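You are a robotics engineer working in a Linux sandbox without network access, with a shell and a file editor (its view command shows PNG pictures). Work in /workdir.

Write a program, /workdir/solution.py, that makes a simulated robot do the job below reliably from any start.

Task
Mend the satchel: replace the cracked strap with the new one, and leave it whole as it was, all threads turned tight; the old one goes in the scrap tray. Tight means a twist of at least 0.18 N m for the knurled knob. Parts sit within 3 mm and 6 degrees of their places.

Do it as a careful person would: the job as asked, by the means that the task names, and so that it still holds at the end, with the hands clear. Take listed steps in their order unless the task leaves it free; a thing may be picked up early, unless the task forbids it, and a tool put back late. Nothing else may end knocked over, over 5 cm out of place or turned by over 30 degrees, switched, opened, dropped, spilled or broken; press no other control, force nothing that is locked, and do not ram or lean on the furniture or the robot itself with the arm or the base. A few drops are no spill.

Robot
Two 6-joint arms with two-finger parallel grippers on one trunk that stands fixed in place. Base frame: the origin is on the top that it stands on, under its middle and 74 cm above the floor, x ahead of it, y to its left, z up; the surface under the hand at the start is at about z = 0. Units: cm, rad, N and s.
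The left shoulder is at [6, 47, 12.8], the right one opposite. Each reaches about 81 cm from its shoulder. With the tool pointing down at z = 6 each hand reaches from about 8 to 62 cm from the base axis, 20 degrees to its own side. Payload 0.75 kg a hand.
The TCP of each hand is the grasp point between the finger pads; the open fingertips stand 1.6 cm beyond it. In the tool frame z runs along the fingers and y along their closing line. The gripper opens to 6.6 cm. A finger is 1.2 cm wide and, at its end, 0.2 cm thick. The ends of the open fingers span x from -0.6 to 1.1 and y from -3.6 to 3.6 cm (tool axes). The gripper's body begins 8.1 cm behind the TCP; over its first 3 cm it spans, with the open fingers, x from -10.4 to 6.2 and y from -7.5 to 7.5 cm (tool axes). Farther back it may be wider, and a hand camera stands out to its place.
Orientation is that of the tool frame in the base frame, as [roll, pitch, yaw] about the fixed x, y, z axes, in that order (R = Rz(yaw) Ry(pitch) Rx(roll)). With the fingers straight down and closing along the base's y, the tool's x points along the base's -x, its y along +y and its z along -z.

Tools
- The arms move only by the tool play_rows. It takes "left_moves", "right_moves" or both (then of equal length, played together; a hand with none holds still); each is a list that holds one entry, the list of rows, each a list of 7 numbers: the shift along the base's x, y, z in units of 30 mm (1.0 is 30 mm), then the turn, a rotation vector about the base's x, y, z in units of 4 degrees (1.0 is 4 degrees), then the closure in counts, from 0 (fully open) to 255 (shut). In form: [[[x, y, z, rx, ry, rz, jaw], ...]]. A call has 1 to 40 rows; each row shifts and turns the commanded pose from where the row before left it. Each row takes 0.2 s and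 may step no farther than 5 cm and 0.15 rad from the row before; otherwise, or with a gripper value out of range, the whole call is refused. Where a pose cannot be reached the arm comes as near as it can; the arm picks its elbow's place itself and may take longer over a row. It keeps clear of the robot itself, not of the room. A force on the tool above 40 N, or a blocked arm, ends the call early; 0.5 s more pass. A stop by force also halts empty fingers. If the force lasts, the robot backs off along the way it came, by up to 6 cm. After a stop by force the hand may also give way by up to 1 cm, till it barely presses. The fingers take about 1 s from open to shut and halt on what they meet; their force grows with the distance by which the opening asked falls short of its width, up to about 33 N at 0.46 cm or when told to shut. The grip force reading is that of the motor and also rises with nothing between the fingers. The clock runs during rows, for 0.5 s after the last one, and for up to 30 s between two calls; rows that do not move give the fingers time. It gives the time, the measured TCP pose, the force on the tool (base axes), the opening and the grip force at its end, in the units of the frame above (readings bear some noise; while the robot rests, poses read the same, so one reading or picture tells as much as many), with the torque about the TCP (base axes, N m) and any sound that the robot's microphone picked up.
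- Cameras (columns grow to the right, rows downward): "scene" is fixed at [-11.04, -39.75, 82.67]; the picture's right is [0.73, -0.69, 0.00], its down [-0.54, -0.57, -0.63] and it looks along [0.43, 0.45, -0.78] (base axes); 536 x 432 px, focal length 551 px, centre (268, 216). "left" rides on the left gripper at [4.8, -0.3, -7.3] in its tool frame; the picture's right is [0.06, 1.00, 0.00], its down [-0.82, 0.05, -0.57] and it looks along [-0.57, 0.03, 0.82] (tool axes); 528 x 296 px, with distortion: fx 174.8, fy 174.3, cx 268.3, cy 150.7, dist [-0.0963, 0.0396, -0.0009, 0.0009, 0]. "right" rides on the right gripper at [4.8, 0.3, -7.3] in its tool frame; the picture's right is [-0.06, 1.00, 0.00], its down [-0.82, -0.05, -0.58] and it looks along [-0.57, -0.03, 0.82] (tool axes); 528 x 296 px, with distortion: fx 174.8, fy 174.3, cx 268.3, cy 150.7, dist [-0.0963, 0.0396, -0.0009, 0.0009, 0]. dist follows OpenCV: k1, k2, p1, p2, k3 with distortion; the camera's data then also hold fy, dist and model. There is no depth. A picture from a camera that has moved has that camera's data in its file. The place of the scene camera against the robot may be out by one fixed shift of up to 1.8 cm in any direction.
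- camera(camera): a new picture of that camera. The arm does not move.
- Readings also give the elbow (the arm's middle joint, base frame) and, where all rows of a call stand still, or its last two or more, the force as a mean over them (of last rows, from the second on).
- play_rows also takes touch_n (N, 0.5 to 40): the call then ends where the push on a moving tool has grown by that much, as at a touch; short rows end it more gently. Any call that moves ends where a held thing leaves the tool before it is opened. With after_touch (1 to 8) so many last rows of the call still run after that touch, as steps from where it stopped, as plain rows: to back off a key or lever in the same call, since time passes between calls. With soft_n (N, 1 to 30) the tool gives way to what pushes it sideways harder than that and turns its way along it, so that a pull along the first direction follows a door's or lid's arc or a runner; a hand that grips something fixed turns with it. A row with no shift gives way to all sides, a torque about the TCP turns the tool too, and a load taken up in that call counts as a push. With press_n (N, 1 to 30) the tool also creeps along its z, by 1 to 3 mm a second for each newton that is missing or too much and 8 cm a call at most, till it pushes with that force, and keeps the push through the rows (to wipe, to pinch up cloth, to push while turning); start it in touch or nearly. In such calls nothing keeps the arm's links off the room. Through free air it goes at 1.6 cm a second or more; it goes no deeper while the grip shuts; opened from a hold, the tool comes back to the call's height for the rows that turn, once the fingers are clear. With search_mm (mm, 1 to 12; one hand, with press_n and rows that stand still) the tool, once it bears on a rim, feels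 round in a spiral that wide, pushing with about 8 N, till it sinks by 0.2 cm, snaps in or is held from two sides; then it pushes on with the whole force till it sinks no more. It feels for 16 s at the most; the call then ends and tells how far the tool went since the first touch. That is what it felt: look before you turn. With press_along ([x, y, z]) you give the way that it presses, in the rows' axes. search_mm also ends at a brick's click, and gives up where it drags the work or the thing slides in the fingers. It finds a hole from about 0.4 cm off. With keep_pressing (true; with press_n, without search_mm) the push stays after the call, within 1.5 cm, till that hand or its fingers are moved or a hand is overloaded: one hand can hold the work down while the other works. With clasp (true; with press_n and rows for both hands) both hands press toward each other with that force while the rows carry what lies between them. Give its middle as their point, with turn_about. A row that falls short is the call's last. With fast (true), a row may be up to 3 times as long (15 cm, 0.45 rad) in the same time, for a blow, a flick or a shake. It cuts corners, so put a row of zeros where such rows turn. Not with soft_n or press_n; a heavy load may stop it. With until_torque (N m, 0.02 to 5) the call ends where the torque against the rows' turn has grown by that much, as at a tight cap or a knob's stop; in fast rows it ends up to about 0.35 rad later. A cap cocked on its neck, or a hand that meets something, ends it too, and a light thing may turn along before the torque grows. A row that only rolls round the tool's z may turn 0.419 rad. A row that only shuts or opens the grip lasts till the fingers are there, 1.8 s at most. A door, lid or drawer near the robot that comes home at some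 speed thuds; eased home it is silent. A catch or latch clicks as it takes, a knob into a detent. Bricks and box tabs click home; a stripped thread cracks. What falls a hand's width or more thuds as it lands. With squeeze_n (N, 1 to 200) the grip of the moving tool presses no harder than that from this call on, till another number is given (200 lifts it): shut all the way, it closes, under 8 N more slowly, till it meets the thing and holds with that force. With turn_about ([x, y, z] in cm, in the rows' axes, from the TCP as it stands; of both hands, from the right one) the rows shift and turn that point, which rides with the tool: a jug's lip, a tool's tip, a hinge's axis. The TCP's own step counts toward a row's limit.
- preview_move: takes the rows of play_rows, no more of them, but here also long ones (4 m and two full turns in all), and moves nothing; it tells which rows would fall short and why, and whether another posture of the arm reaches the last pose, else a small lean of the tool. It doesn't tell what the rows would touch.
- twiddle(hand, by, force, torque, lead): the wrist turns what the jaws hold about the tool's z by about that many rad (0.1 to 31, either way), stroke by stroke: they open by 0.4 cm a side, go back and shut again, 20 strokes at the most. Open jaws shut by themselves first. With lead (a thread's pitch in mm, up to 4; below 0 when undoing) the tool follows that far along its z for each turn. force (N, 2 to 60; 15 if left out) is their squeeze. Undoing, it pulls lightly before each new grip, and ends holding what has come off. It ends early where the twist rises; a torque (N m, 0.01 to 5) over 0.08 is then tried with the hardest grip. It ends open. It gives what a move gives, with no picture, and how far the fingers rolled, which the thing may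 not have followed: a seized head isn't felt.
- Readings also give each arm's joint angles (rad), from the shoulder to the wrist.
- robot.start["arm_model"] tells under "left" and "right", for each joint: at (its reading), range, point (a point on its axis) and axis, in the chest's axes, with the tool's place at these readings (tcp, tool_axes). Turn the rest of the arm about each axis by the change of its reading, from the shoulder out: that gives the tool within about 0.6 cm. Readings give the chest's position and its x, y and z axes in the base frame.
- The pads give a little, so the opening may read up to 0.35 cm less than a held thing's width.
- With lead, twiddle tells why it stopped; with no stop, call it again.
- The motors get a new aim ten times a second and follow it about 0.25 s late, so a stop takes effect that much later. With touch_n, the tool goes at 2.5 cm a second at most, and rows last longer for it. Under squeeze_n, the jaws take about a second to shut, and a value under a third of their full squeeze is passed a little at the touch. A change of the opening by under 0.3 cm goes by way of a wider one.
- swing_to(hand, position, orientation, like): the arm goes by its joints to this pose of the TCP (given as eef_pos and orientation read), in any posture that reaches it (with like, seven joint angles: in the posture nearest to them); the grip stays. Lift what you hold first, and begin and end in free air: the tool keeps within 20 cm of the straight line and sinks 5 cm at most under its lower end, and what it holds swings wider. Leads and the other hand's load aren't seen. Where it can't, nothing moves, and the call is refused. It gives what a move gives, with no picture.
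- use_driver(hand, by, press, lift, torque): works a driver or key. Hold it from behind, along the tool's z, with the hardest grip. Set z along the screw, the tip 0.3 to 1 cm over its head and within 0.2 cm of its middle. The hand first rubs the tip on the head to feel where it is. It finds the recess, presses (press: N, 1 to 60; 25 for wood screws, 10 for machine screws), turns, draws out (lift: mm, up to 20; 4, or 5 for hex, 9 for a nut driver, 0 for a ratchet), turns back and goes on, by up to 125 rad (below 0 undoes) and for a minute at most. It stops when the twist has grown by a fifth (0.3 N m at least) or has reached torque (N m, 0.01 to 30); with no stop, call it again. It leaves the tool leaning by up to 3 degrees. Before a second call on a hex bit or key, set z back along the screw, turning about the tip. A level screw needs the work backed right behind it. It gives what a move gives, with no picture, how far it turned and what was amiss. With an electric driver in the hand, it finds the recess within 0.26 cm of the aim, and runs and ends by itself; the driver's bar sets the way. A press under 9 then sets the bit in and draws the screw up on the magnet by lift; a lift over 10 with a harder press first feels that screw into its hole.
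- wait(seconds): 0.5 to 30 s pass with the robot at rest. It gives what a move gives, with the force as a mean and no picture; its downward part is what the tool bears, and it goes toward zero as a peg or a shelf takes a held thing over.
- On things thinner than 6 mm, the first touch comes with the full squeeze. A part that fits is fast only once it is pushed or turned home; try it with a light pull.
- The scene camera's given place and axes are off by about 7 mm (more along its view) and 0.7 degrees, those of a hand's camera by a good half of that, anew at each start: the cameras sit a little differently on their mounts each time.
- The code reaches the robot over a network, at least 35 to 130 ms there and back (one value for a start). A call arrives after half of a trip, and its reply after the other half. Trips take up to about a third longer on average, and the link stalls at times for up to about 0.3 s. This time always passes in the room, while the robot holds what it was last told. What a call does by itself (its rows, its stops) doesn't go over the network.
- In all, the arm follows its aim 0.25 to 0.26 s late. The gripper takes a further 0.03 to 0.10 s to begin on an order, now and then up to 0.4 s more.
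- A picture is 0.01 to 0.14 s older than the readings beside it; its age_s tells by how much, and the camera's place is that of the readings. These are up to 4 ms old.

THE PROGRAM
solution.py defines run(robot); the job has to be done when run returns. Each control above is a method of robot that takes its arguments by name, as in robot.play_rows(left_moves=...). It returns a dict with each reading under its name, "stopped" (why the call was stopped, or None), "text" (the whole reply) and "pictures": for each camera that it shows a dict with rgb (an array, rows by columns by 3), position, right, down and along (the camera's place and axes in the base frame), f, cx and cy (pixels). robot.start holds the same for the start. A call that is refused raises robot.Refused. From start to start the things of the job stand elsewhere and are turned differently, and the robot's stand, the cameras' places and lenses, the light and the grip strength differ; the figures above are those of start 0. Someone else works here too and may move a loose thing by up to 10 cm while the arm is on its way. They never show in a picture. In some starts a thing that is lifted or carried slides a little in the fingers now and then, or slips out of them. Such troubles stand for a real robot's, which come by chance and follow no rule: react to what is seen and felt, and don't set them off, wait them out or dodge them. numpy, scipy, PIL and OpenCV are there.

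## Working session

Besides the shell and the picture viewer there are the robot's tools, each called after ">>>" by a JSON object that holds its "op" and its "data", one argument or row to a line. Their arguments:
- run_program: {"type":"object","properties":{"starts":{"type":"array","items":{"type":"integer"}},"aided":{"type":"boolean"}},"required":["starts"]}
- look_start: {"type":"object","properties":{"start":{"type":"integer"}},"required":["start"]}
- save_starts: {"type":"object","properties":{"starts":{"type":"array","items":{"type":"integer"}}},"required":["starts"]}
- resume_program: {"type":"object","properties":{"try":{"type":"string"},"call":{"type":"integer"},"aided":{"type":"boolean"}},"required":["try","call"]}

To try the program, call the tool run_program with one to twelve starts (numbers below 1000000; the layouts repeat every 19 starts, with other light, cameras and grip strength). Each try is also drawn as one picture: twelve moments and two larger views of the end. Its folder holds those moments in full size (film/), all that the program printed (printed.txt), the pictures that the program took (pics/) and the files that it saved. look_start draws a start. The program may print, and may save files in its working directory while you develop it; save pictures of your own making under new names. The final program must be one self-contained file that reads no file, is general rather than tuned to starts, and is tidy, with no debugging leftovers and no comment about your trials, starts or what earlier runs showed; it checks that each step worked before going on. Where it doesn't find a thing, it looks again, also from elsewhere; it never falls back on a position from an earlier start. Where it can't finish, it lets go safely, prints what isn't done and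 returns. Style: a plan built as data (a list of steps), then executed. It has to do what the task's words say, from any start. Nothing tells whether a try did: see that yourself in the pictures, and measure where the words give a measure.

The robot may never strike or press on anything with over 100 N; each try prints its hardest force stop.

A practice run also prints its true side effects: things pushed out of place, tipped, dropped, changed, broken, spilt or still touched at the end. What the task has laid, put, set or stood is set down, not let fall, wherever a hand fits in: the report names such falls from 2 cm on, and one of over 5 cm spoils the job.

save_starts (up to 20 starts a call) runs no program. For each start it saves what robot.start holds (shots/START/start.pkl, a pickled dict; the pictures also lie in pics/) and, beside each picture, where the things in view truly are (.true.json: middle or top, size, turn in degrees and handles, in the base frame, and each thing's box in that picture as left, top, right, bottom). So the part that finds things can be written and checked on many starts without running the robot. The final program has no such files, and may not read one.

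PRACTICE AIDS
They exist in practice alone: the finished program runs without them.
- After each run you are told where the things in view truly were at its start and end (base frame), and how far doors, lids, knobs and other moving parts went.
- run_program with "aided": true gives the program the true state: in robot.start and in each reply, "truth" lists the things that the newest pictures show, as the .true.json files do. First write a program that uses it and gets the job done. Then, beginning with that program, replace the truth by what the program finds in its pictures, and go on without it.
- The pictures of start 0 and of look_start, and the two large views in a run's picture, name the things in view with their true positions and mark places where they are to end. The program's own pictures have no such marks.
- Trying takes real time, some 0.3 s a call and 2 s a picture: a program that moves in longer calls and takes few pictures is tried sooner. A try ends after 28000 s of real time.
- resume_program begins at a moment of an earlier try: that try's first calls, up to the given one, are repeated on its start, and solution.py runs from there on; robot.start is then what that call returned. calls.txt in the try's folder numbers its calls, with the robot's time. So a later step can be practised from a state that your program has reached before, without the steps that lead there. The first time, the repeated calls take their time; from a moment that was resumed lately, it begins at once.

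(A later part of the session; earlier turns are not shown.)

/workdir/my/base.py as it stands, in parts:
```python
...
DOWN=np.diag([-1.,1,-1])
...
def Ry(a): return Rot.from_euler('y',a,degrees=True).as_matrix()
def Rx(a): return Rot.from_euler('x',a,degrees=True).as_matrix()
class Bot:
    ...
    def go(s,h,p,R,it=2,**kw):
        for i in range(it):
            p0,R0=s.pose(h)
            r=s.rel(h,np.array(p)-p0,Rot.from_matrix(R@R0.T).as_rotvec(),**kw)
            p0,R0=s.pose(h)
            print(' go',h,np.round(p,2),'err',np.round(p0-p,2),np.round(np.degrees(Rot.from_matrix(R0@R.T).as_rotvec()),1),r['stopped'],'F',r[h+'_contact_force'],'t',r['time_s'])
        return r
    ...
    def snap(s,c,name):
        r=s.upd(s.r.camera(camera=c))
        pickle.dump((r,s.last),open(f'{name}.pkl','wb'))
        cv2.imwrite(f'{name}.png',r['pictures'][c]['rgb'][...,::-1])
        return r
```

View /workdir/my/a.png

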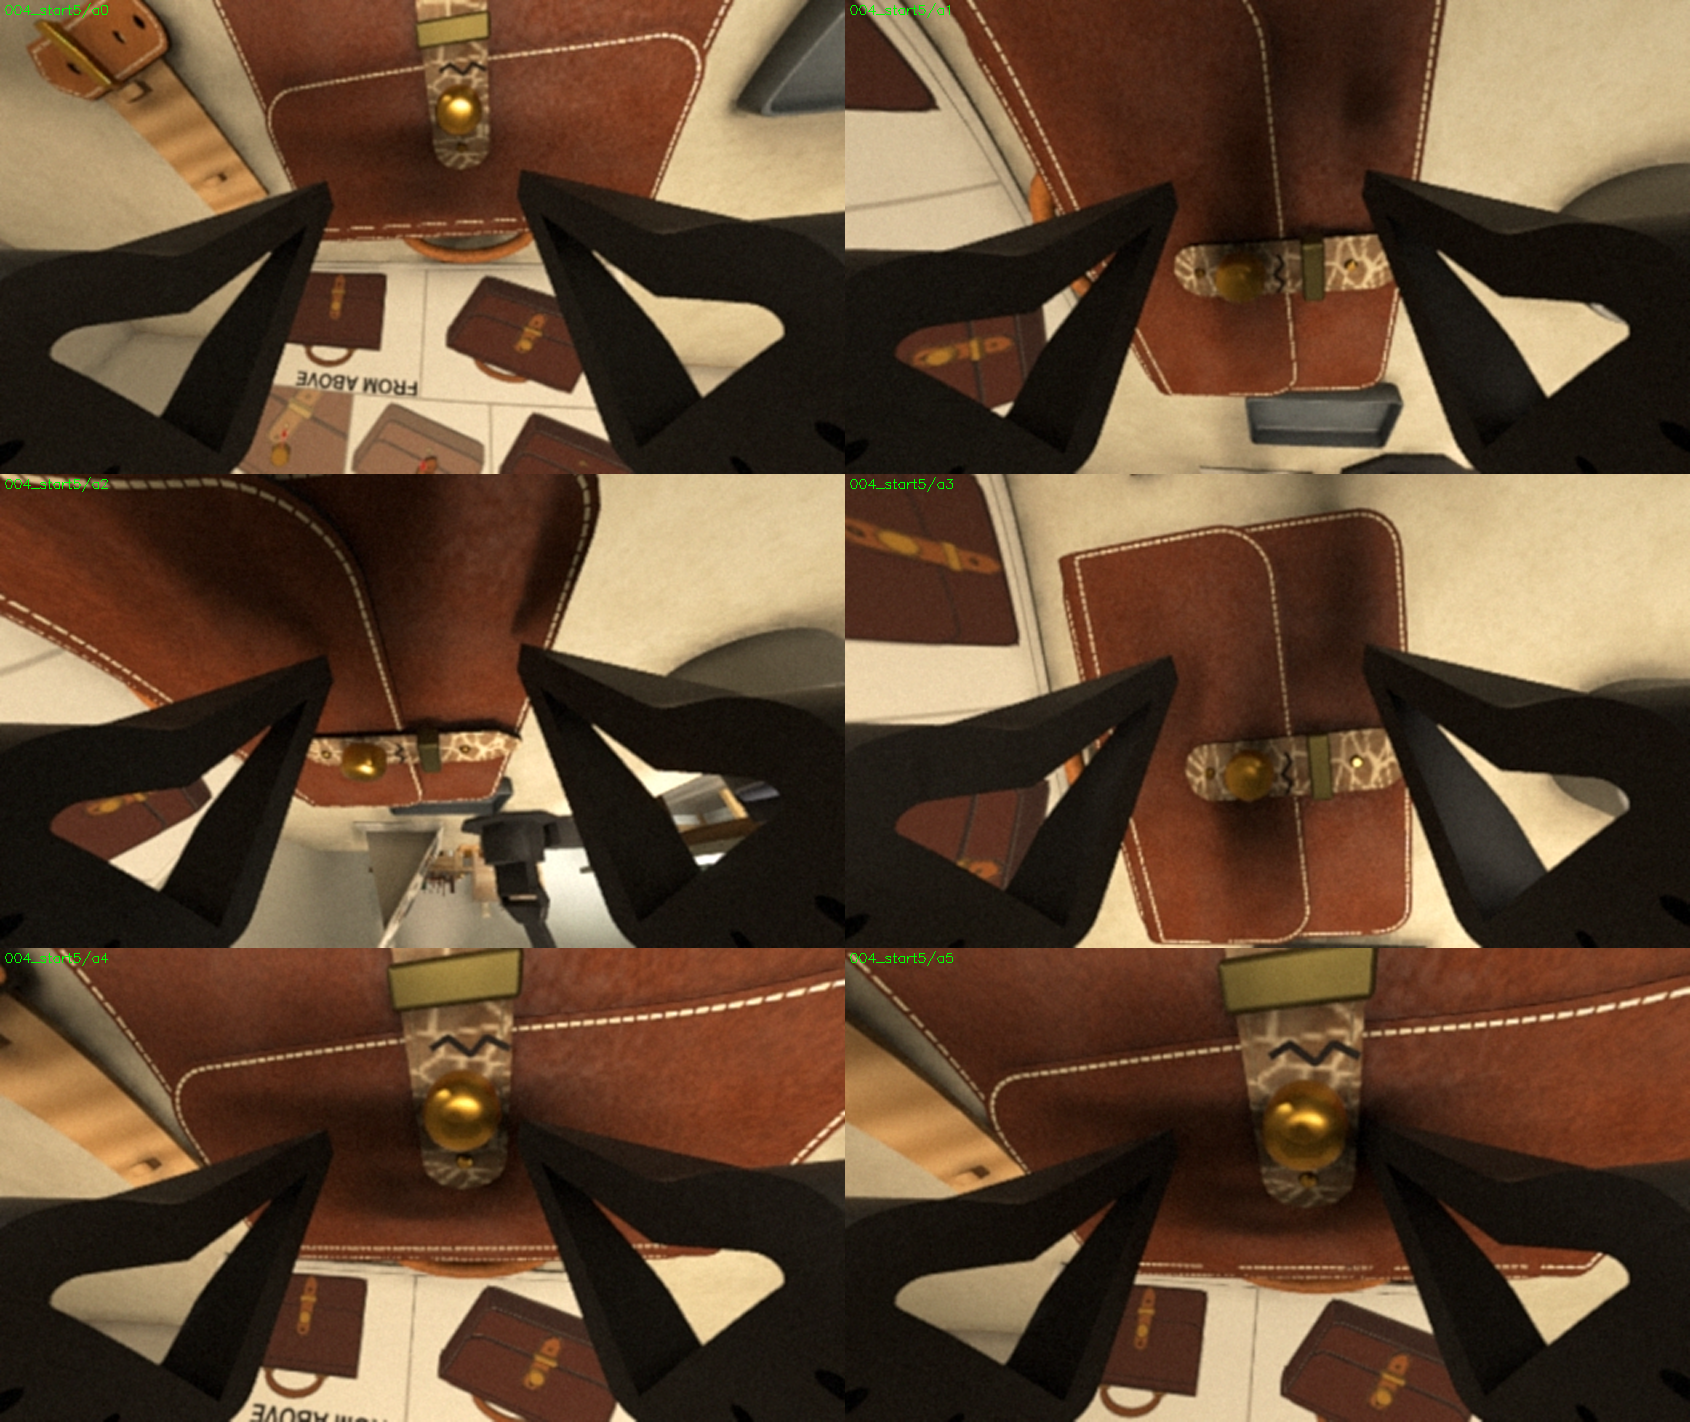

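View /workdir/my/b.png

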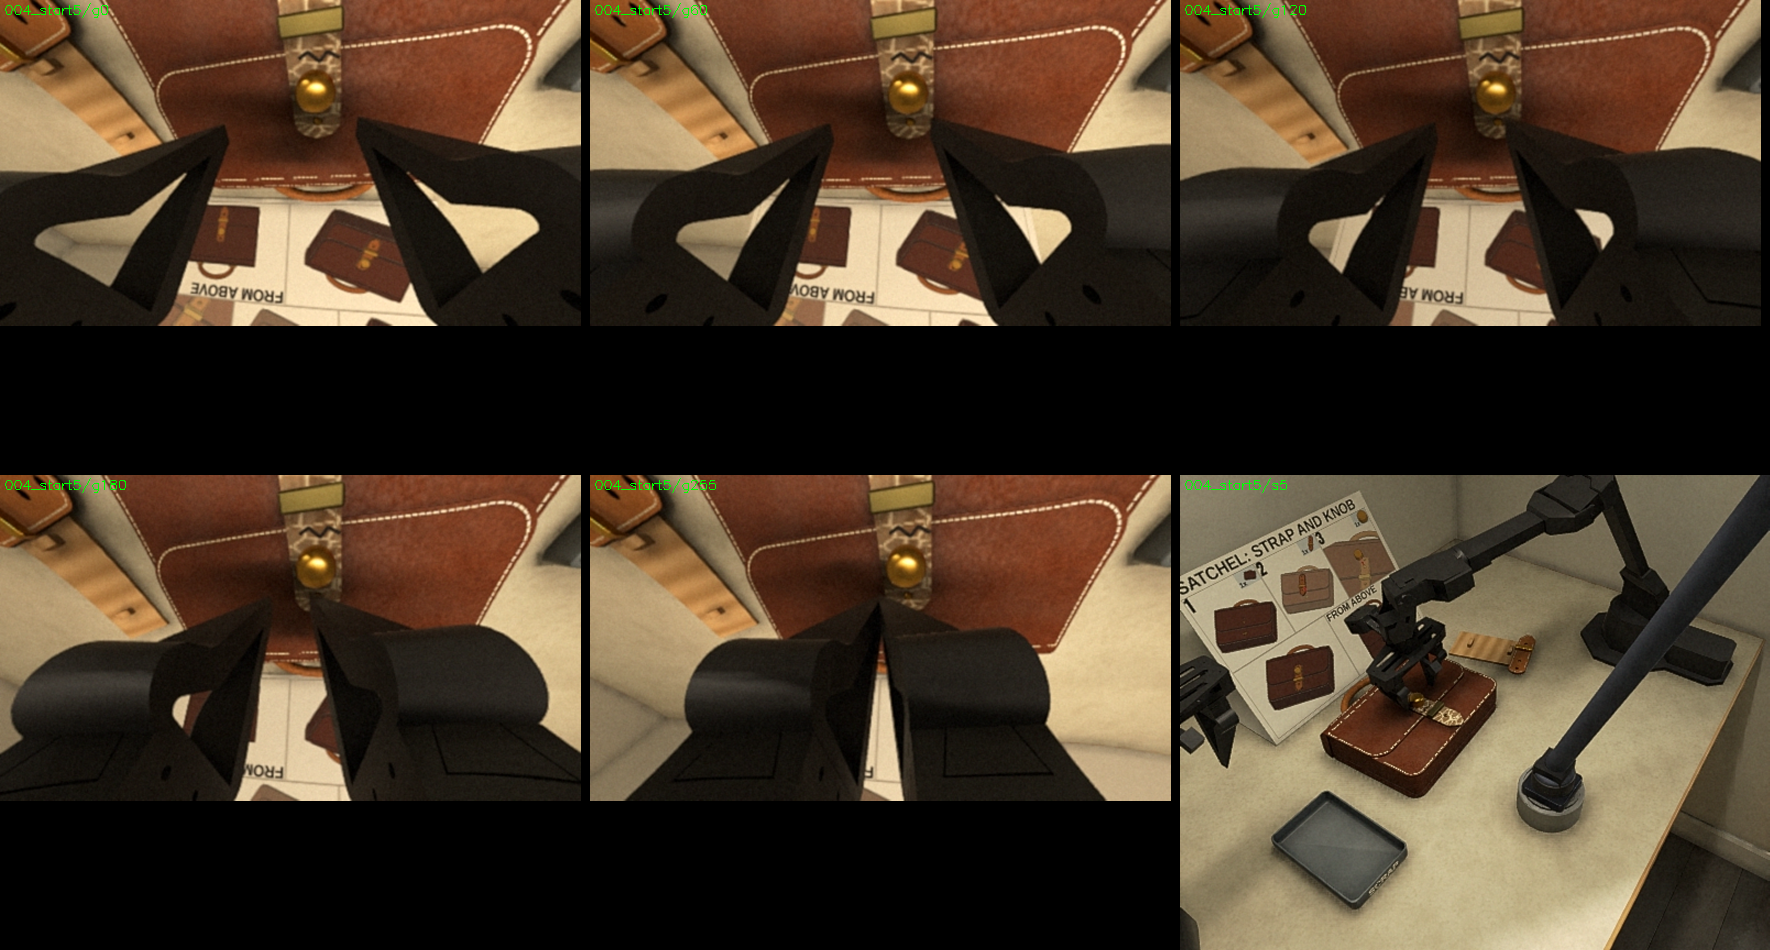

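```bash
cd /workdir; cat > my/vis0.py <<'E'
import numpy as np, cv2, pickle, json
from scipy.spatial.transform import Rotation as Rot
def T_of(p,R):
    T=np.eye(4); T[:3,:3]=R; T[:3,3]=p; return T
def Rz(a): return Rot.from_euler('z',a,degrees=True).as_matrix()
def camT(pic):
    R=np.array([pic['right'],pic['down'],pic['along']]).T
    u,_,v=np.linalg.svd(R)
    return T_of(pic['position'],u@v)
def proj(pic,P):
    x=P[...,0]/P[...,2]; y=P[...,1]/P[...,2]
    k1,k2,p1,p2,k3=pic.get('dist',[0]*5)
    r2=x*x+y*y; d=1+k1*r2+k2*r2*r2+k3*r2**3
    xd=x*d+2*p1*x*y+p2*(r2+2*x*x); yd=y*d+p1*(r2+2*y*y)+2*p2*x*y
    return np.stack([pic['f']*xd+pic['cx'],pic.get('fy',pic['f'])*yd+pic['cy']],-1)
def ap(T,P): return P@T[:3,:3].T+T[:3,3]
def rect(pic,Tco,u0,u1,v0,v1,res,z=0):
    U,V=np.meshgrid(np.arange(u0,u1,res),np.arange(v1,v0,-res))
    P=ap(Tco,np.stack([U,V,U*0+z],-1))
    q=proj(pic,P).astype(np.float32); q[P[...,2]<0.5]=-10
    return cv2.remap(pic['rgb'],q[...,0],q[...,1],cv2.INTER_CUBIC)
def load(f):
    r,last=pickle.load(open(f,'rb'))
    (c,pic),=r['pictures'].items()
    return pic,{t['name']:t for t in r.get('truth',[]) if 'centre' in t},last
E
cat > my/t1.py <<'E'
import sys; sys.path.insert(0,'my')
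from vis0 import *
out=[]
for s in [15,17,13,8]:
    st=pickle.load(open(f'shots/{s}/start.pkl','rb')); pic=st['pictures']['scene']
    T={t['name']:t for t in json.load(open(f'shots/{s}/pics/000_scene.true.json'))['things'] if 'centre' in t}
    k=T['knurled knob']; To=T_of([*k['centre'][:2],6.0],Rz(k['yaw']+90))
    im=rect(pic,np.linalg.inv(camT(pic))@To,-12,18,-15,15,0.05)
    for i in range(0,600,40): cv2.line(im,(i,0),(i,6),(0,255,0)); cv2.line(im,(0,i+20),(6,i+20),(0,255,0))
    cv2.drawMarker(im,(240,300),(0,255,0))
    out.append(im[...,::-1])
cv2.imwrite('my/a.png',np.vstack([np.hstack(out[:2]),np.hstack(out[2:])]))
for s in range(19):
    st=pickle.load(open(f'shots/{s}/start.pkl','rb'))
    for h in ['left','right']:
        pic=st['pictures'][h]
        Tt=T_of(st[h+'_eef_pos'],Rot.from_euler('xyz',st[h+'_orientation']).as_matrix())
        M=np.linalg.inv(Tt)@camT(pic)
        print(s,h,pic['rgb'].shape,pic['f'],pic['cx'],pic['cy'],pic['dist'],np.round(M[:3,3],2),np.round(Rot.from_matrix(M[:3,:3]).as_euler('xyz',degrees=True),1), st['arm_model'][h]['point'][1], st['chest position'])
E
python3 my/t1.py
```

```text
0 left (296, 528, 3) 174.8 268.3 150.7 [-0.0963  0.0396 -0.0009  0.0009  0.    ] [ 4.81 -0.41 -7.39] [-35.1   0.   86.5] [6.0, 47.0, 0.0] [-0.0, 0.01, 12.83]
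0 right (296, 528, 3) 174.8 268.3 150.7 [-0.0963  0.0396 -0.0009  0.0009  0.    ] [ 4.75  0.22 -7.31] [-35.1   0.1  93.4] [6.0, -47.0, 0.0] [-0.0, 0.01, 12.83]
1 left (296, 528, 3) 174.8 268.3 150.7 [-0.0963  0.0396 -0.0009  0.0009  0.    ] [ 4.84 -0.14 -7.33] [-35.2   0.   86.6] [6.0, 47.0, 0.0] [0.0, 0.0, 12.8]
1 right (296, 528, 3) 174.8 268.3 150.7 [-0.0963  0.0396 -0.0009  0.0009  0.    ] [ 4.83  0.36 -7.31] [-35.1  -0.1  93.5] [6.0, -47.0, 0.0] [0.0, 0.0, 12.8]
2 left (296, 528, 3) 174.8 268.3 150.7 [-0.0963  0.0396 -0.0009  0.0009  0.    ] [ 4.83 -0.26 -7.34] [-35.1  -0.1  86.6] [6.0, 47.0, 0.0] [-0.0, -0.01, 12.8]
2 right (296, 528, 3) 174.8 268.3 150.7 [-0.0963  0.0396 -0.0009  0.0009  0.    ] [ 4.62  0.3  -7.04] [-35.1  -0.1  93.4] [6.0, -47.0, 0.0] [-0.0, -0.01, 12.8]
3 left (296, 528, 3) 174.8 268.3 150.7 [-0.0963  0.0396 -0.0009  0.0009  0.    ] [ 4.92 -0.2  -7.31] [-35.    0.   86.5] [6.0, 47.0, 0.0] [0.01, -0.01, 12.81]
3 right (296, 528, 3) 174.8 268.3 150.7 [-0.0963  0.0396 -0.0009  0.0009  0.    ] [ 4.83  0.32 -7.31] [-35.   -0.   93.3] [6.0, -47.0, 0.0] [0.01, -0.01, 12.81]
4 left (296, 528, 3) 174.8 268.3 150.7 [-0.0963  0.0396 -0.0009  0.0009  0.    ] [ 4.78 -0.2  -7.34] [-35.2   0.1  86.5] [6.0, 47.0, 0.0] [0.01, -0.0, 12.81]
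4 right (296, 528, 3) 174.8 268.3 150.7 [-0.0963  0.0396 -0.0009  0.0009  0.    ] [ 4.76  0.35 -7.33] [-35.1  -0.   93.3] [6.0, -47.0, 0.0] [0.01, -0.0, 12.81]
5 left (296, 528, 3) 174.8 268.3 150.7 [-0.0963  0.0396 -0.0009  0.0009  0.    ] [ 4.77 -0.37 -7.34] [-35.1  -0.1  86.6] [6.0, 47.0, 0.0] [0.01, -0.01, 12.81]
5 right (296, 528, 3) 174.8 268.3 150.7 [-0.0963  0.0396 -0.0009  0.0009  0.    ] [ 4.75  0.21 -7.3 ] [-35.1  -0.1  93.5] [6.0, -47.0, 0.0] [0.01, -0.01, 12.81]
6 left (296, 528, 3) 174.8 268.3 150.7 [-0.0963  0.0396 -0.0009  0.0009  0.    ] [ 4.68 -0.33 -7.35] [-35.1   0.   86.7] [6.0, 47.0, 0.0] [0.0, -0.0, 12.79]
6 right (296, 528, 3) 174.8 268.3 150.7 [-0.0963  0.0396 -0.0009  0.0009  0.    ] [ 4.7   0.25 -7.31] [-35.1   0.   93.5] [6.0, -47.0, 0.0] [0.0, -0.0, 12.79]
7 left (296, 528, 3) 174.8 268.3 150.7 [-0.0963  0.0396 -0.0009  0.0009  0.    ] [ 4.84 -0.2  -7.35] [-35.2   0.   86.7] [6.0, 47.0, 0.0] [0.0, 0.01, 12.81]
7 right (296, 528, 3) 174.8 268.3 150.7 [-0.0963  0.0396 -0.0009  0.0009  0.    ] [ 4.82  0.31 -7.32] [-35.2   0.   93.5] [6.0, -47.0, 0.0] [0.0, 0.01, 12.81]
8 left (296, 528, 3) 174.8 268.3 150.7 [-0.0963  0.0396 -0.0009  0.0009  0.    ] [ 4.81 -0.16 -7.35] [-35.    0.   86.6] [6.0, 47.0, 0.0] [0.01, -0.01, 12.8]
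8 right (296, 528, 3) 174.8 268.3 150.7 [-0.0963  0.0396 -0.0009  0.0009  0.    ] [ 4.81  0.36 -7.34] [-35.1   0.   93.5] [6.0, -47.0, 0.0] [0.01, -0.01, 12.8]
9 left (296, 528, 3) 174.8 268.3 150.7 [-0.0963  0.0396 -0.0009  0.0009  0.    ] [ 4.67 -0.37 -7.33] [-35.1  -0.   86.6] [6.0, 47.0, 0.0] [-0.01, 0.0, 12.82]
9 right (296, 528, 3) 174.8 268.3 150.7 [-0.0963  0.0396 -0.0009  0.0009  0.    ] [ 4.71  0.26 -7.32] [-35.1   0.1  93.5] [6.0, -47.0, 0.0] [-0.01, 0.0, 12.82]
10 left (296, 528, 3) 174.8 268.3 150.7 [-0.0963  0.0396 -0.0009  0.0009  0.    ] [ 4.89 -0.29 -7.34] [-35.1   0.1  86.6] [6.0, 47.0, 0.0] [-0.0, 0.0, 12.79]
10 right (296, 528, 3) 174.8 268.3 150.7 [-0.0963  0.0396 -0.0009  0.0009  0.    ] [ 4.86  0.27 -7.31] [-35.1   0.   93.4] [6.0, -47.0, 0.0] [-0.0, 0.0, 12.79]
11 left (296, 528, 3) 174.8 268.3 150.7 [-0.0963  0.0396 -0.0009  0.0009  0.    ] [ 4.86 -0.19 -7.36] [-35.1   0.1  86.6] [6.0, 47.0, 0.0] [-0.02, 0.0, 12.81]
11 right (296, 528, 3) 174.8 268.3 150.7 [-0.0963  0.0396 -0.0009  0.0009  0.    ] [ 4.84  0.32 -7.32] [-35.1   0.1  93.5] [6.0, -47.0, 0.0] [-0.02, 0.0, 12.81]
12 left (296, 528, 3) 174.8 268.3 150.7 [-0.0963  0.0396 -0.0009  0.0009  0.    ] [ 4.85 -0.38 -7.31] [-35.2   0.   86.5] [6.0, 47.0, 0.0] [0.0, 0.0, 12.8]
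12 right (296, 528, 3) 174.8 268.3 150.7 [-0.0963  0.0396 -0.0009  0.0009  0.    ] [ 4.78  0.18 -7.33] [-35.1  -0.   93.4] [6.0, -47.0, 0.0] [0.0, 0.0, 12.8]
13 left (296, 528, 3) 174.8 268.3 150.7 [-0.0963  0.0396 -0.0009  0.0009  0.    ] [ 4.92 -0.33 -7.36] [-35.    0.   86.6] [6.0, 47.0, 0.0] [-0.0, -0.01, 12.8]
13 right (296, 528, 3) 174.8 268.3 150.7 [-0.0963  0.0396 -0.0009  0.0009  0.    ] [ 4.83  0.27 -7.33] [-35.1   0.   93.4] [6.0, -47.0, 0.0] [-0.0, -0.01, 12.8]
14 left (296, 528, 3) 174.8 268.3 150.7 [-0.0963  0.0396 -0.0009  0.0009  0.    ] [ 4.75 -0.18 -7.33] [-35.2   0.   86.5] [6.0, 47.0, 0.0] [0.0, 0.01, 12.8]
14 right (296, 528, 3) 174.8 268.3 150.7 [-0.0963  0.0396 -0.0009  0.0009  0.    ] [ 4.76  0.35 -7.33] [-35.2  -0.   93.4] [6.0, -47.0, 0.0] [0.0, 0.01, 12.8]
15 left (296, 528, 3) 174.8 268.3 150.7 [-0.0963  0.0396 -0.0009  0.0009  0.    ] [ 4.89 -0.28 -7.32] [-35.1  -0.   86.6] [6.0, 47.0, 0.0] [-0.0, 0.01, 12.81]
15 right (296, 528, 3) 174.8 268.3 150.7 [-0.0963  0.0396 -0.0009  0.0009  0.    ] [ 4.82  0.24 -7.33] [-35.1  -0.   93.4] [6.0, -47.0, 0.0] [-0.0, 0.01, 12.81]
16 left (296, 528, 3) 174.8 268.3 150.7 [-0.0963  0.0396 -0.0009  0.0009  0.    ] [ 4.68 -0.16 -7.36] [-35.2  -0.   86.5] [6.0, 47.0, 0.0] [0.02, -0.01, 12.8]
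16 right (296, 528, 3) 174.8 268.3 150.7 [-0.0963  0.0396 -0.0009  0.0009  0.    ] [ 4.69  0.34 -7.33] [-35.2   0.   93.5] [6.0, -47.0, 0.0] [0.02, -0.01, 12.8]
17 left (296, 528, 3) 174.8 268.3 150.7 [-0.0963  0.0396 -0.0009  0.0009  0.    ] [ 4.79 -0.27 -7.16] [-35.1   0.   86.5] [6.0, 47.0, 0.0] [0.01, -0.01, 12.81]
17 right (296, 528, 3) 174.8 268.3 150.7 [-0.0963  0.0396 -0.0009  0.0009  0.    ] [ 4.85  0.26 -7.33] [-35.2  -0.   93.4] [6.0, -47.0, 0.0] [0.01, -0.01, 12.81]
18 left (296, 528, 3) 174.8 268.3 150.7 [-0.0963  0.0396 -0.0009  0.0009  0.    ] [ 4.78 -0.42 -7.33] [-35.2  -0.   86.5] [6.0, 47.0, 0.0] [0.0, -0.01, 12.78]
18 right (296, 528, 3) 174.8 268.3 150.7 [-0.0963  0.0396 -0.0009  0.0009  0.    ] [ 4.75  0.21 -7.31] [-35.1  -0.1  93.4] [6.0, -47.0, 0.0] [0.0, -0.01, 12.78]
```

View /workdir/my/a.png

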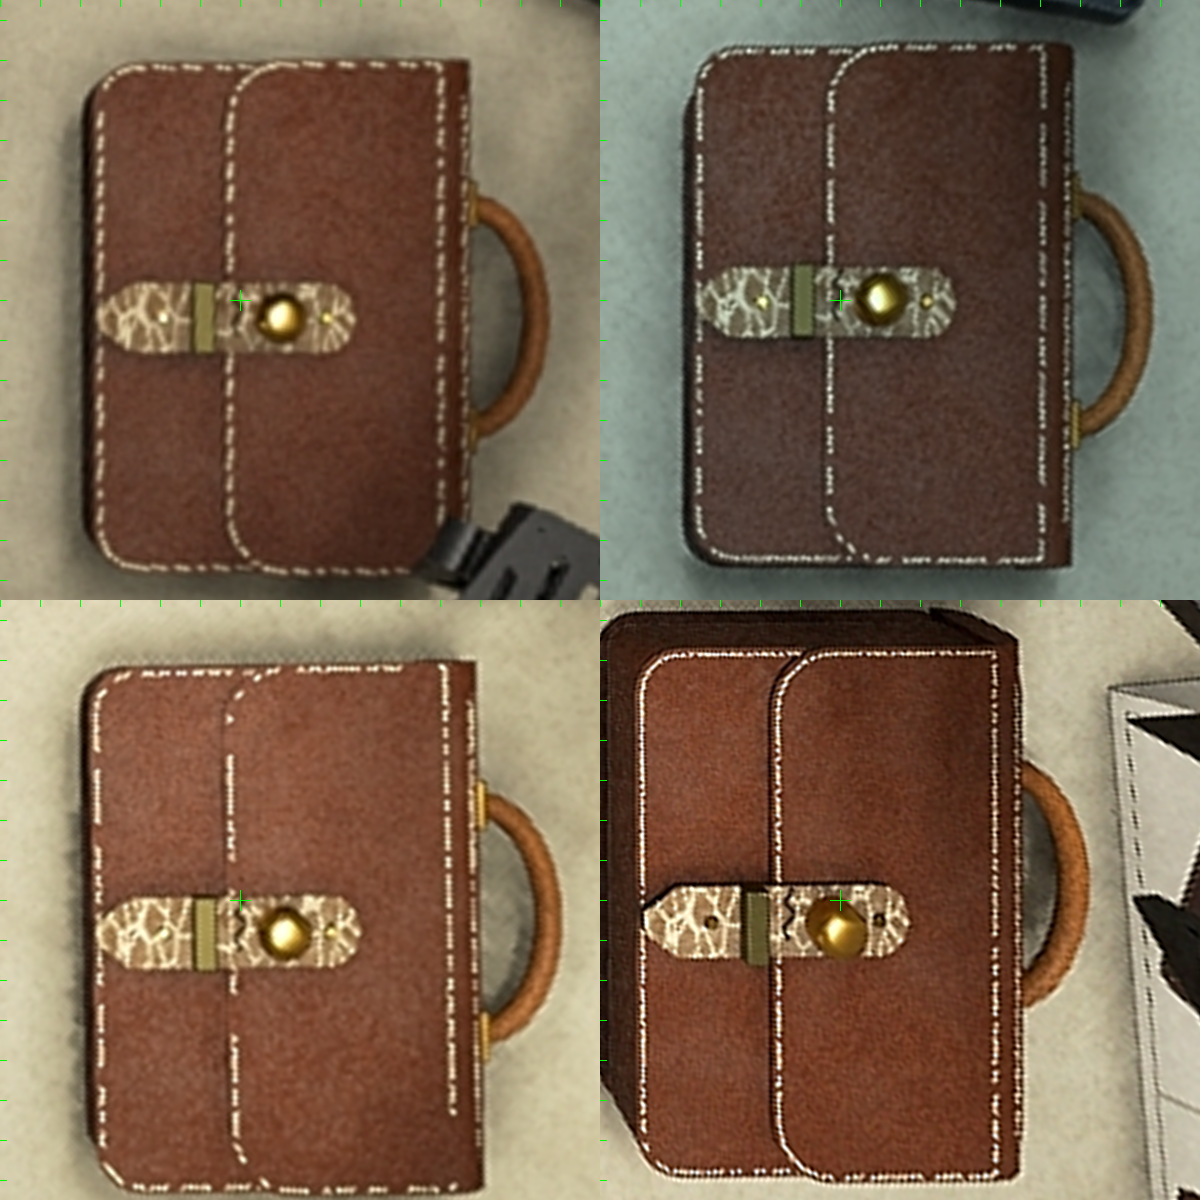

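```bash
cd /workdir; cat > my/e3.py <<'E'
def run(robot):
    b=Bot(robot)
    T=b.truth
    k=np.array(T['knurled knob']['centre'])
    rng=np.random.default_rng(int(k[0]*10))
    i=0
    for h,o,sg in [('right','left',1),('left','right',-1)]:
        b.go(o,[22,42*sg,25],DOWN,it=1)
        for j in range(14):
            p=k+[rng.uniform(-5,4),-sg*rng.uniform(-1,9),rng.uniform(4,14)]
            R=Rz(rng.uniform(-50,50))@Ry(rng.uniform(-8,25))@Rx(rng.uniform(-8,8))@DOWN
            b.go(h,p,R,it=1)
            b.snap(h,f'c{i:02d}'); i+=1
E
cat my/base.py my/e3.py > solution.py
```

```text
(no output)
```

>>> {"op": "run_program", "data": {
  "starts": [5,16,14],
  "aided": true
}}

```text
start 5: the program ran to its end; ended at 59 s after 58 calls; force stops 0; side effects: none; picture: runs/005_start5/film.png
truly, at the start (base frame, cm): leather satchel middle [29.7, -1.2, 3.6], turned -86.0 degrees; new strap middle [22.3, -29.0, 1.4], turned 18.0 degrees; knurled knob middle [26.7, -1.4, 7.2], turned -86.0 degrees; cracked strap middle [24.1, -1.6, 6.6], turned -86.0 degrees; scrap tray top [20.7, 24.0, 0.4], turned -91.0 degrees; strap rest middle [29.1, -27.1, 0.9], turned -73.0 degrees; leaflet middle [53.9, -5.2, 13.3], turned -90.0 degrees; scrap tray middle [20.7, 24.0, 1.3], turned -91.0 degrees
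truly, at the end (base frame, cm): leather satchel middle [29.7, -1.2, 3.6], turned -86.0 degrees; new strap middle [22.3, -29.0, 1.4], turned 18.0 degrees; knurled knob middle [26.7, -1.4, 7.2], turned -86.0 degrees; cracked strap middle [24.1, -1.6, 6.6], turned -86.0 degrees; scrap tray top [20.7, 24.0, 0.4], turned -91.0 degrees; leaflet middle [53.9, -5.2, 13.3], turned -90.0 degrees; strap rest middle [29.1, -27.1, 0.9], turned -73.0 degrees; scrap tray middle [20.7, 24.0, 1.3], turned -91.0 degrees
6] err [-0.2   0.16  0.02] [ 0.1 -0.4  0.8] None F [2.0, 3.7, 0.5] t 12.0
 go right [22.34 -5.83 11.87] err [ 0.31 -0.27  1.11] [ 0.5 -0.9 -0.8] None F [-0.6, 0.6, 0.9] t 13.3
 go right [26.41 -3.95 18.5 ] err [-0.    1.24 -1.68] [ 3.8 -1.8 -2.6] None F [-5.5, -10.2, -7.8] t 15.5
 go right [24.86 -5.92 21.13] err [-0.13 -1.17  0.28] [-3.7  3.2  0.1] None F [2.0, 4.3, 1.8] t 17.2
 go right [29.54 -9.05 14.67] err [-0.48 -0.17  0.51] [ 0.6 -0.1 -0.9] None F [-2.6, -4.0, -1.1] t 18.9
 go right [28.08 -1.25 15.27] err [ 0.51 -0.32 -0.24] [-0.3  0.3  0.2] None F [-3.0, -5.4, -0.8] t 20.4
 go right [29.02 -2.52 12.35] err [-0.32  0.42 -0.64] [-2.1 -0.5  1.1] None F [3.5, 4.6, 1.6] t 23.2
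 go right [23.15 -2.7  20.68] err [ 0.48 -0.12 -0.38] [-0.9  0.2 -1.9] None F [0.5, -0.1, -1.5] t 24.9
 go right [27.03 -8.23 13.15] err [-0.54  0.05  0.72] [0.5 0.3 1.2] None F [1.3, 3.3, 0.0] t 26.3
 go right [23.14 -4.19 18.64] err [ 0.16 -0.35  0.29] [ 0.5 -1.1  0.3] None F [-1.6, -3.6, -1.2] t 27.6
 go right [ 22 -42  25] err [0.06 0.7  0.97] [1.1 0.8 0.1] None F [1.6, 1.1, 1.1] t 31.4
 go left [22.33 -0.72 11.32] err [-0.    0.35 -0.88] [0.8 0.3 0.8] None F [-2.2, 2.4, -0.9] t 35.7
 go left [21.85  2.34 14.71] err [ 0.13 -0.31 -0.96] [ 1.1 -0.2 -1.3] None F [0.9, -1.2, -1.1] t 37.4
 go left [23.76  1.63 14.03] err [ 0.01 -0.22  0.32] [ 0.9 -1.1  0.4] None F [2.6, -3.2, 0.4] t 39.0
 go left [23.3   0.94 14.15] err [0.03 0.17 0.87] [-0.6  1.6  1. ] None F [-1.3, 2.1, -1.4] t 41.4
 go left [22.09  6.16 11.95] err [ 0.04 -0.18 -0.53] [ 0.7  0.6 -0.1] None F [1.6, -3.5, 0.6] t 42.6
 go left [22.44 -1.06 17.71] err [-0.36  0.11  0.41] [ 0.2 -1.5 -0.9] None F [-1.7, 5.0, -1.6] t 44.2
 go left [27.26  1.89 13.51] err [-0.02 -0.08 -0.89] [ 1.   0.3 -0.2] None F [2.0, -4.4, 0.2] t 45.9
 go left [21.96  5.74 14.56] err [ 0.34 -0.13  0.46] [-0.9 -0.3  0.1] None F [1.1, -3.9, 0.7] t 47.3
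 go left [25.77  3.65 12.86] err [-0.25  0.41  0.76] [-0.1 -0.3  0.5] None F [-0.7, 1.7, -0.9] t 48.3
 go left [29.36  2.35 16.16] err [-0.09 -0.02 -0.35] [ 0.3 -0.7 -0.5] None F [-3.2, 4.1, -1.3] t 50.2
 go left [22.61  1.74 14.32] err [ 0.22 -0.32  0.18] [-0.2  1.5  1.1] None F [1.2, -1.3, 0.8] t 52.6
 go left [22.43 -0.74 14.2 ] err [ 0.16  0.05 -1.01] [ 2.  -0.  -0.9] None F [1.7, -3.5, 0.5] t 55.2
 go left [26.8   5.74 18.71] err [-0.2  -0.29  0.39] [-0.9  0.7  0.3] None F [1.3, -3.1, 1.2] t 56.7
 go left [27.98 -1.75 15.98] err [-0.01  0.49  0.39] [-0.3  0.5  0.6] None F [-2.0, 3.5, -1.2] t 58.5

start 16: the program ran to its end; ended at 70 s after 58 calls; force stops 0; side effects: none; picture: runs/005_start16/film.png
truly, at the start (base frame, cm): leather satchel middle [25.0, -1.4, 3.6], turned -91.0 degrees; new strap middle [26.9, -24.9, 1.4], turned 113.0 degrees; knurled knob middle [22.0, -1.4, 7.2], turned -91.0 degrees; cracked strap middle [19.4, -1.3, 6.6], turned -91.0 degrees; scrap tray top [16.7, 22.5, 0.4], turned -97.0 degrees; leaflet middle [53.5, 1.2, 13.3], turned -89.0 degrees; strap rest middle [21.9, -21.0, 0.9], turned -90.0 degrees; scrap tray middle [16.7, 22.5, 1.3], turned -97.0 degrees
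truly, at the end (base frame, cm): leather satchel middle [25.0, -1.4, 3.6], turned -91.0 degrees; new strap middle [26.9, -24.9, 1.4], turned 113.0 degrees; knurled knob middle [22.0, -1.4, 7.2], turned -91.0 degrees; cracked strap middle [19.4, -1.3, 6.6], turned -91.0 degrees; scrap tray top [16.7, 22.5, 0.4], turned -97.0 degrees; strap rest middle [21.9, -21.0, 0.9], turned -90.0 degrees; scrap tray middle [16.7, 22.5, 1.3], turned -97.0 degrees; leaflet middle [53.5, 1.2, 13.3], turned -89.0 degrees
 0.5 0.7] None F [-0.7, -2.9, -2.0] t 16.7
 go right [23.16 -6.1  16.41] err [ 0.05  0.33 -0.16] [-0.8 -0.3  0.8] None F [1.0, 2.0, 0.4] t 18.1
 go right [24.98 -1.26 11.42] err [-0.25 -0.19  0.05] [-0.6  1.3 -1. ] None F [-2.1, -4.0, -0.6] t 21.1
 go right [19.7  -8.44 19.06] err [ 0.65  0.34 -0.45] [ 0.2  0.6 -0. ] None F [2.9, 4.6, 1.0] t 22.8
 go right [18.54 -6.79 19.32] err [-0.24 -0.13  0.2 ] [-1.8 -0.9  0.6] None F [1.2, 3.0, 0.8] t 25.4
 go right [22.75 -7.5  14.49] err [-0.22 -0.12  0.89] [ 0.8 -0.7  0. ] None F [0.5, 0.9, 1.2] t 26.7
 go right [20.04 -8.91 13.4 ] err [ 0.19 -0.02 -0.86] [-0.8  0.5 -1. ] None F [1.4, 3.2, 0.4] t 28.6
 go right [ 20.64 -10.14  14.87] err [-0.31 -0.19 -0.45] [-0.5  0.8  0.4] None F [-0.5, 0.1, -0.9] t 29.8
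 go right [17.28 -2.31 19.96] err [ 0.29 -0.06  0.66] [-0.4 -1.9  0.1] None F [-0.8, -3.1, -2.5] t 31.9
 go right [ 22 -42  25] err [-1.13 11.47 -1.79] [-0.8  4.6 -5.5] stopped in row 15 (right hand): the arm was blocked (upper arm on something outside); the commanded pose is now the measured one F [-1.1, -1.0, -1.6] t 35.4
 go left [19.63  5.03 20.84] err [ 0.24  0.2  -0.62] [ 0.6 -0.   0.8] None F [-1.8, 3.9, -1.2] t 39.0
 go left [23.64  0.37 18.02] err [ 0.1  -0.1  -0.82] [ 1.9 -0.1 -0.7] None F [2.0, -4.1, 1.5] t 42.1
 go left [21.77  2.03 20.48] err [-0.17  0.1   0.86] [-0.4  1.7  1.2] None F [-2.4, 4.4, -2.0] t 44.9
 go left [24.62 -0.12 20.25] err [ 0.04  0.01 -0.03] [ 0.4  0.  -1.2] None F [-1.1, 3.1, -0.4] t 47.0
 go left [25.76 -2.03 11.99] err [-0.07  0.   -1.16] [ 1.1  0.3 -0.2] None F [2.2, -5.1, 0.3] t 48.5
 go left [18.07  7.49 14.6 ] err [-0.22 -0.33  0.64] [-0.5  0.4  1. ] None F [1.2, -3.2, -1.1] t 50.7
 go left [22.6  -1.41 14.5 ] err [0.15 0.79 0.4 ] [ 0.6 -0.9 -0.2] None F [-1.9, 4.0, -0.7] t 52.8
 go left [23.57  4.99 17.14] err [ 0.09 -0.43 -0.26] [-0.2  1.8  0.9] None F [-0.6, 0.4, -0.7] t 55.3
 go left [23.42  3.64 15.64] err [-0.3  -0.26 -0.21] [ 2.2 -1.1 -1.5] None F [1.6, -3.9, 1.1] t 58.1
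 go left [23.92  5.59 13.06] err [-0.17  0.37  0.68] [-0.3  1.2  1.6] None F [-3.3, 3.4, -0.4] t 60.2
 go left [21.56  3.33 17.23] err [ 0.54 -0.17 -0.7 ] [ 1.6 -0.4 -0.8] None F [2.4, -3.2, 0.6] t 62.7
 go left [19.45  4.8  19.53] err [ 0.05 -0.17  0.35] [-0.2 -0.3 -0.1] None F [1.1, -3.2, 0.8] t 63.9
 go left [21.94  4.27 14.07] err [-0.53  0.28  0.38] [0.4 1.9 0.8] None F [-1.4, 4.0, -1.4] t 67.1
 go left [20.44 -1.37 14.32] err [ 0.64 -0.02 -1.12] [ 1.8 -0.4 -0.7] None F [2.2, -3.9, 1.3] t 69.4

start 14: the program ran to its end; ended at 60 s after 58 calls; force stops 0; side effects: none; picture: runs/005_start14/film.png
truly, at the start (base frame, cm): leather satchel middle [24.2, -0.8, 3.6], turned -75.0 degrees; new strap middle [36.5, -32.4, 0.6], turned -76.0 degrees; knurled knob middle [21.3, -1.6, 7.2], turned -75.0 degrees; cracked strap middle [18.8, -2.3, 6.6], turned -75.0 degrees; scrap tray top [43.4, 27.5, 0.4], turned -75.0 degrees; scrap tray middle [43.4, 27.5, 1.3], turned -75.0 degrees; strap rest middle [38.2, -25.5, 0.9], turned -85.0 degrees; leaflet middle [60.7, -5.4, 13.3], turned -84.0 degrees
truly, at the end (base frame, cm): leather satchel middle [24.2, -0.8, 3.6], turned -75.0 degrees; new strap middle [36.5, -32.4, 0.6], turned -76.0 degrees; knurled knob middle [21.3, -1.6, 7.2], turned -75.0 degrees; cracked strap middle [18.8, -2.3, 6.6], turned -75.0 degrees; scrap tray top [43.4, 27.5, 0.4], turned -75.0 degrees; strap rest middle [38.2, -25.5, 0.9], turned -85.0 degrees; scrap tray middle [43.4, 27.5, 1.3], turned -75.0 degrees; leaflet middle [60.7, -5.4, 13.3], turned -84.0 degrees
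0.37  16.39] err [-0.01  0.41 -0.06] [-0.8 -0.2 -0.5] None F [1.1, 2.0, 1.1] t 15.3
 go right [19.39 -7.44 19.55] err [ 0.02 -0.5   0.14] [-0.  -0.7  0.8] None F [-0.6, -3.6, -0.8] t 17.4
 go right [23.46 -8.05 11.49] err [-0.13  0.27  0.21] [ 0.2  0.2 -0.8] None F [1.3, 0.9, 0.1] t 18.8
 go right [22.42 -2.7  18.62] err [-0.16 -0.21 -0.37] [-0.3  0.4  0.3] None F [-2.3, -4.0, -1.5] t 20.5
 go right [23.96 -5.75 18.83] err [0.28 0.05 0.06] [ 0.4  0.  -0.4] None F [-2.4, -4.4, -1.0] t 21.6
 go right [19.95 -5.89 15.96] err [ 0.01  0.37 -0.34] [-0.5  1.  -0. ] None F [1.3, 3.3, 0.3] t 23.1
 go right [24.14 -1.62 12.21] err [-0.23 -0.62  0.34] [-0.2 -0.8  0.1] None F [-1.8, -3.6, 0.6] t 24.3
 go right [22.14 -4.84 11.51] err [ 0.28  0.45 -0.6 ] [0.2 0.2 0.7] None F [2.2, 5.0, 1.0] t 25.6
 go right [23.38 -8.64 13.44] err [-0.22  0.1   0.26] [-0.7 -0.6  0.3] None F [0.8, 2.7, -0.6] t 27.2
 go right [ 22 -42  25] err [ 0.61  6.07 -1.57] [ 0.2  0.9 -1. ] stopped in row 15 (right hand): the arm was blocked; the commanded pose is now the measured one F [-1.5, -1.0, -0.5] t 30.7
 go left [18.53  1.44 15.52] err [ 0.26  0.47 -0.49] [ 1.  -0.7 -0.1] None F [-1.6, 4.1, -1.3] t 34.7
 go left [16.98  0.79 14.51] err [ 0.06 -0.44 -0.83] [ 0.8 -0.2 -0.2] None F [0.7, -4.2, 0.0] t 36.6
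 go left [18.27 -2.01 14.01] err [-0.37  0.48  0.65] [0.  0.4 0.5] None F [-1.9, 3.3, -1.2] t 38.1
 go left [18.39  6.23 13.91] err [ 0.17 -0.55 -0.27] [-0.   1.  -0.1] None F [1.3, -3.6, 0.5] t 39.8
 go left [22.9   6.79 15.09] err [-0.09  0.38  0.38] [ 0.  -0.9  0.2] None F [-1.5, 2.3, -0.9] t 41.5
 go left [24.44  2.37 14.87] err [ 0.06  0.07 -0.03] [0.1 1.1 0.1] None F [-2.3, 2.8, -1.9] t 43.4
 go left [24.24  3.6  17.89] err [ 0.15 -0.42 -0.56] [ 0.4  0.5 -0.9] None F [2.2, -4.1, -0.1] t 44.9
 go left [24.59  3.65 18.47] err [-0.13  0.26  0.63] [ 0.3 -1.1 -0.3] None F [-1.5, 3.8, -1.3] t 46.6
 go left [22.44  5.72 15.29] err [-0.07 -0.34  0.45] [-0.7  0.6  0.8] None F [0.0, 0.8, 1.3] t 49.2
 go left [18.92  0.41 14.65] err [ 0.43  0.15 -1.29] [ 1.7  0.3 -0.2] None F [1.1, -1.7, 0.0] t 52.1
 go left [17.68  2.23 21.1 ] err [-0.03 -0.02  0.83] [-0.6  0.8  0.9] None F [-2.9, 4.9, -2.4] t 53.8
 go left [18.    4.9  18.15] err [-0.15 -0.14 -0.39] [ 1.3 -0.4 -1.3] None F [1.3, -4.1, 0.6] t 56.0
 go left [20.4   4.64 14.42] err [-0.05  0.19  0.97] [-0.9 -1.3  0.8] None F [-0.2, -0.3, 1.1] t 57.1
 go left [20.68  0.57 17.78] err [ 0.04  0.11 -0.53] [1.3 1.4 0.5] None F [-1.5, 4.3, -1.6] t 59.7
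```

View /workdir/runs/005_start16/film.png

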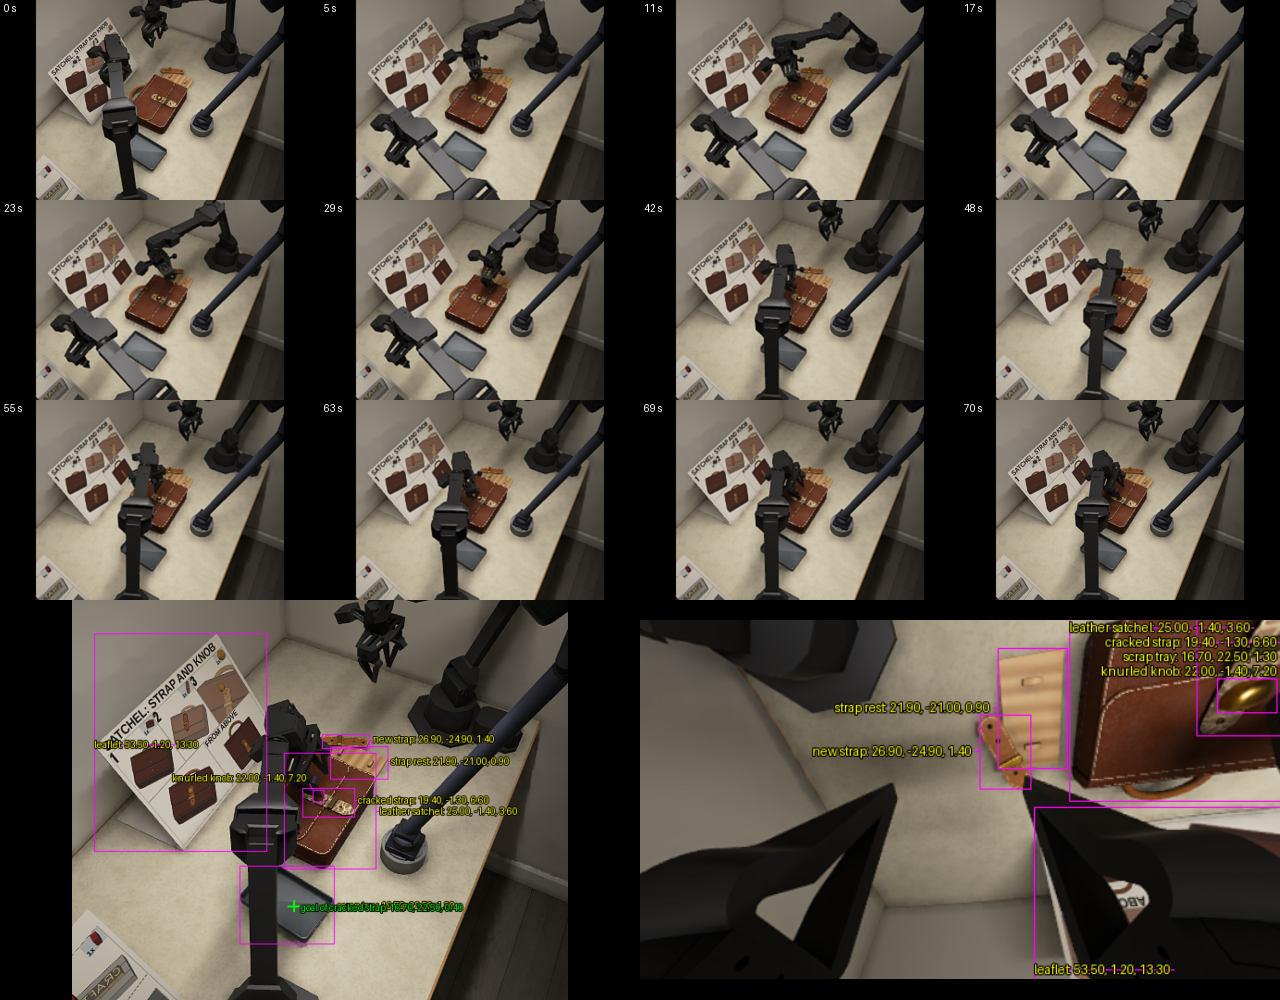

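```bash
cd /workdir; python3 - <<'E'
import sys; sys.path.insert(0,'my')
from vis0 import *
for s in [5,14,16]:
    pic,T,last=load(f'runs/005_start{s}/c14.pkl')
    print(s,last['right_eef_pos'],last['right_elbow'],last['right_joint angles'])
E
ls runs/005_start16/film runs/005_start14/film
```

```text
5 [22.01, -41.45, 25.96] [-5.89, -50.8, 40.7] [0.307, -0.616, 0.0, 2.012, 0.023, 1.752, 0.311]
14 [22.62, -35.92, 23.44] [-2.22, -52.29, 41.8] [0.578, -0.522, 0.0, 2.039, 0.012, 1.635, 0.593]
16 [20.74, -30.28, 23.25] [1.51, -51.59, 42.7] [0.799, -0.408, 0.0, 1.963, 0.052, 1.649, 0.888]
runs/005_start14/film:
00_0s.png
01_5s.png
02_11s.png
03_17s.png
04_23s.png
05_31s.png
06_31s.png
07_37s.png
08_43s.png
09_49s.png
10_56s.png
11_60s.png

runs/005_start16/film:
00_0s.png
01_5s.png
02_11s.png
03_17s.png
04_23s.png
05_29s.png
06_42s.png
07_48s.png
08_55s.png
09_63s.png
10_69s.png
11_70s.png
```

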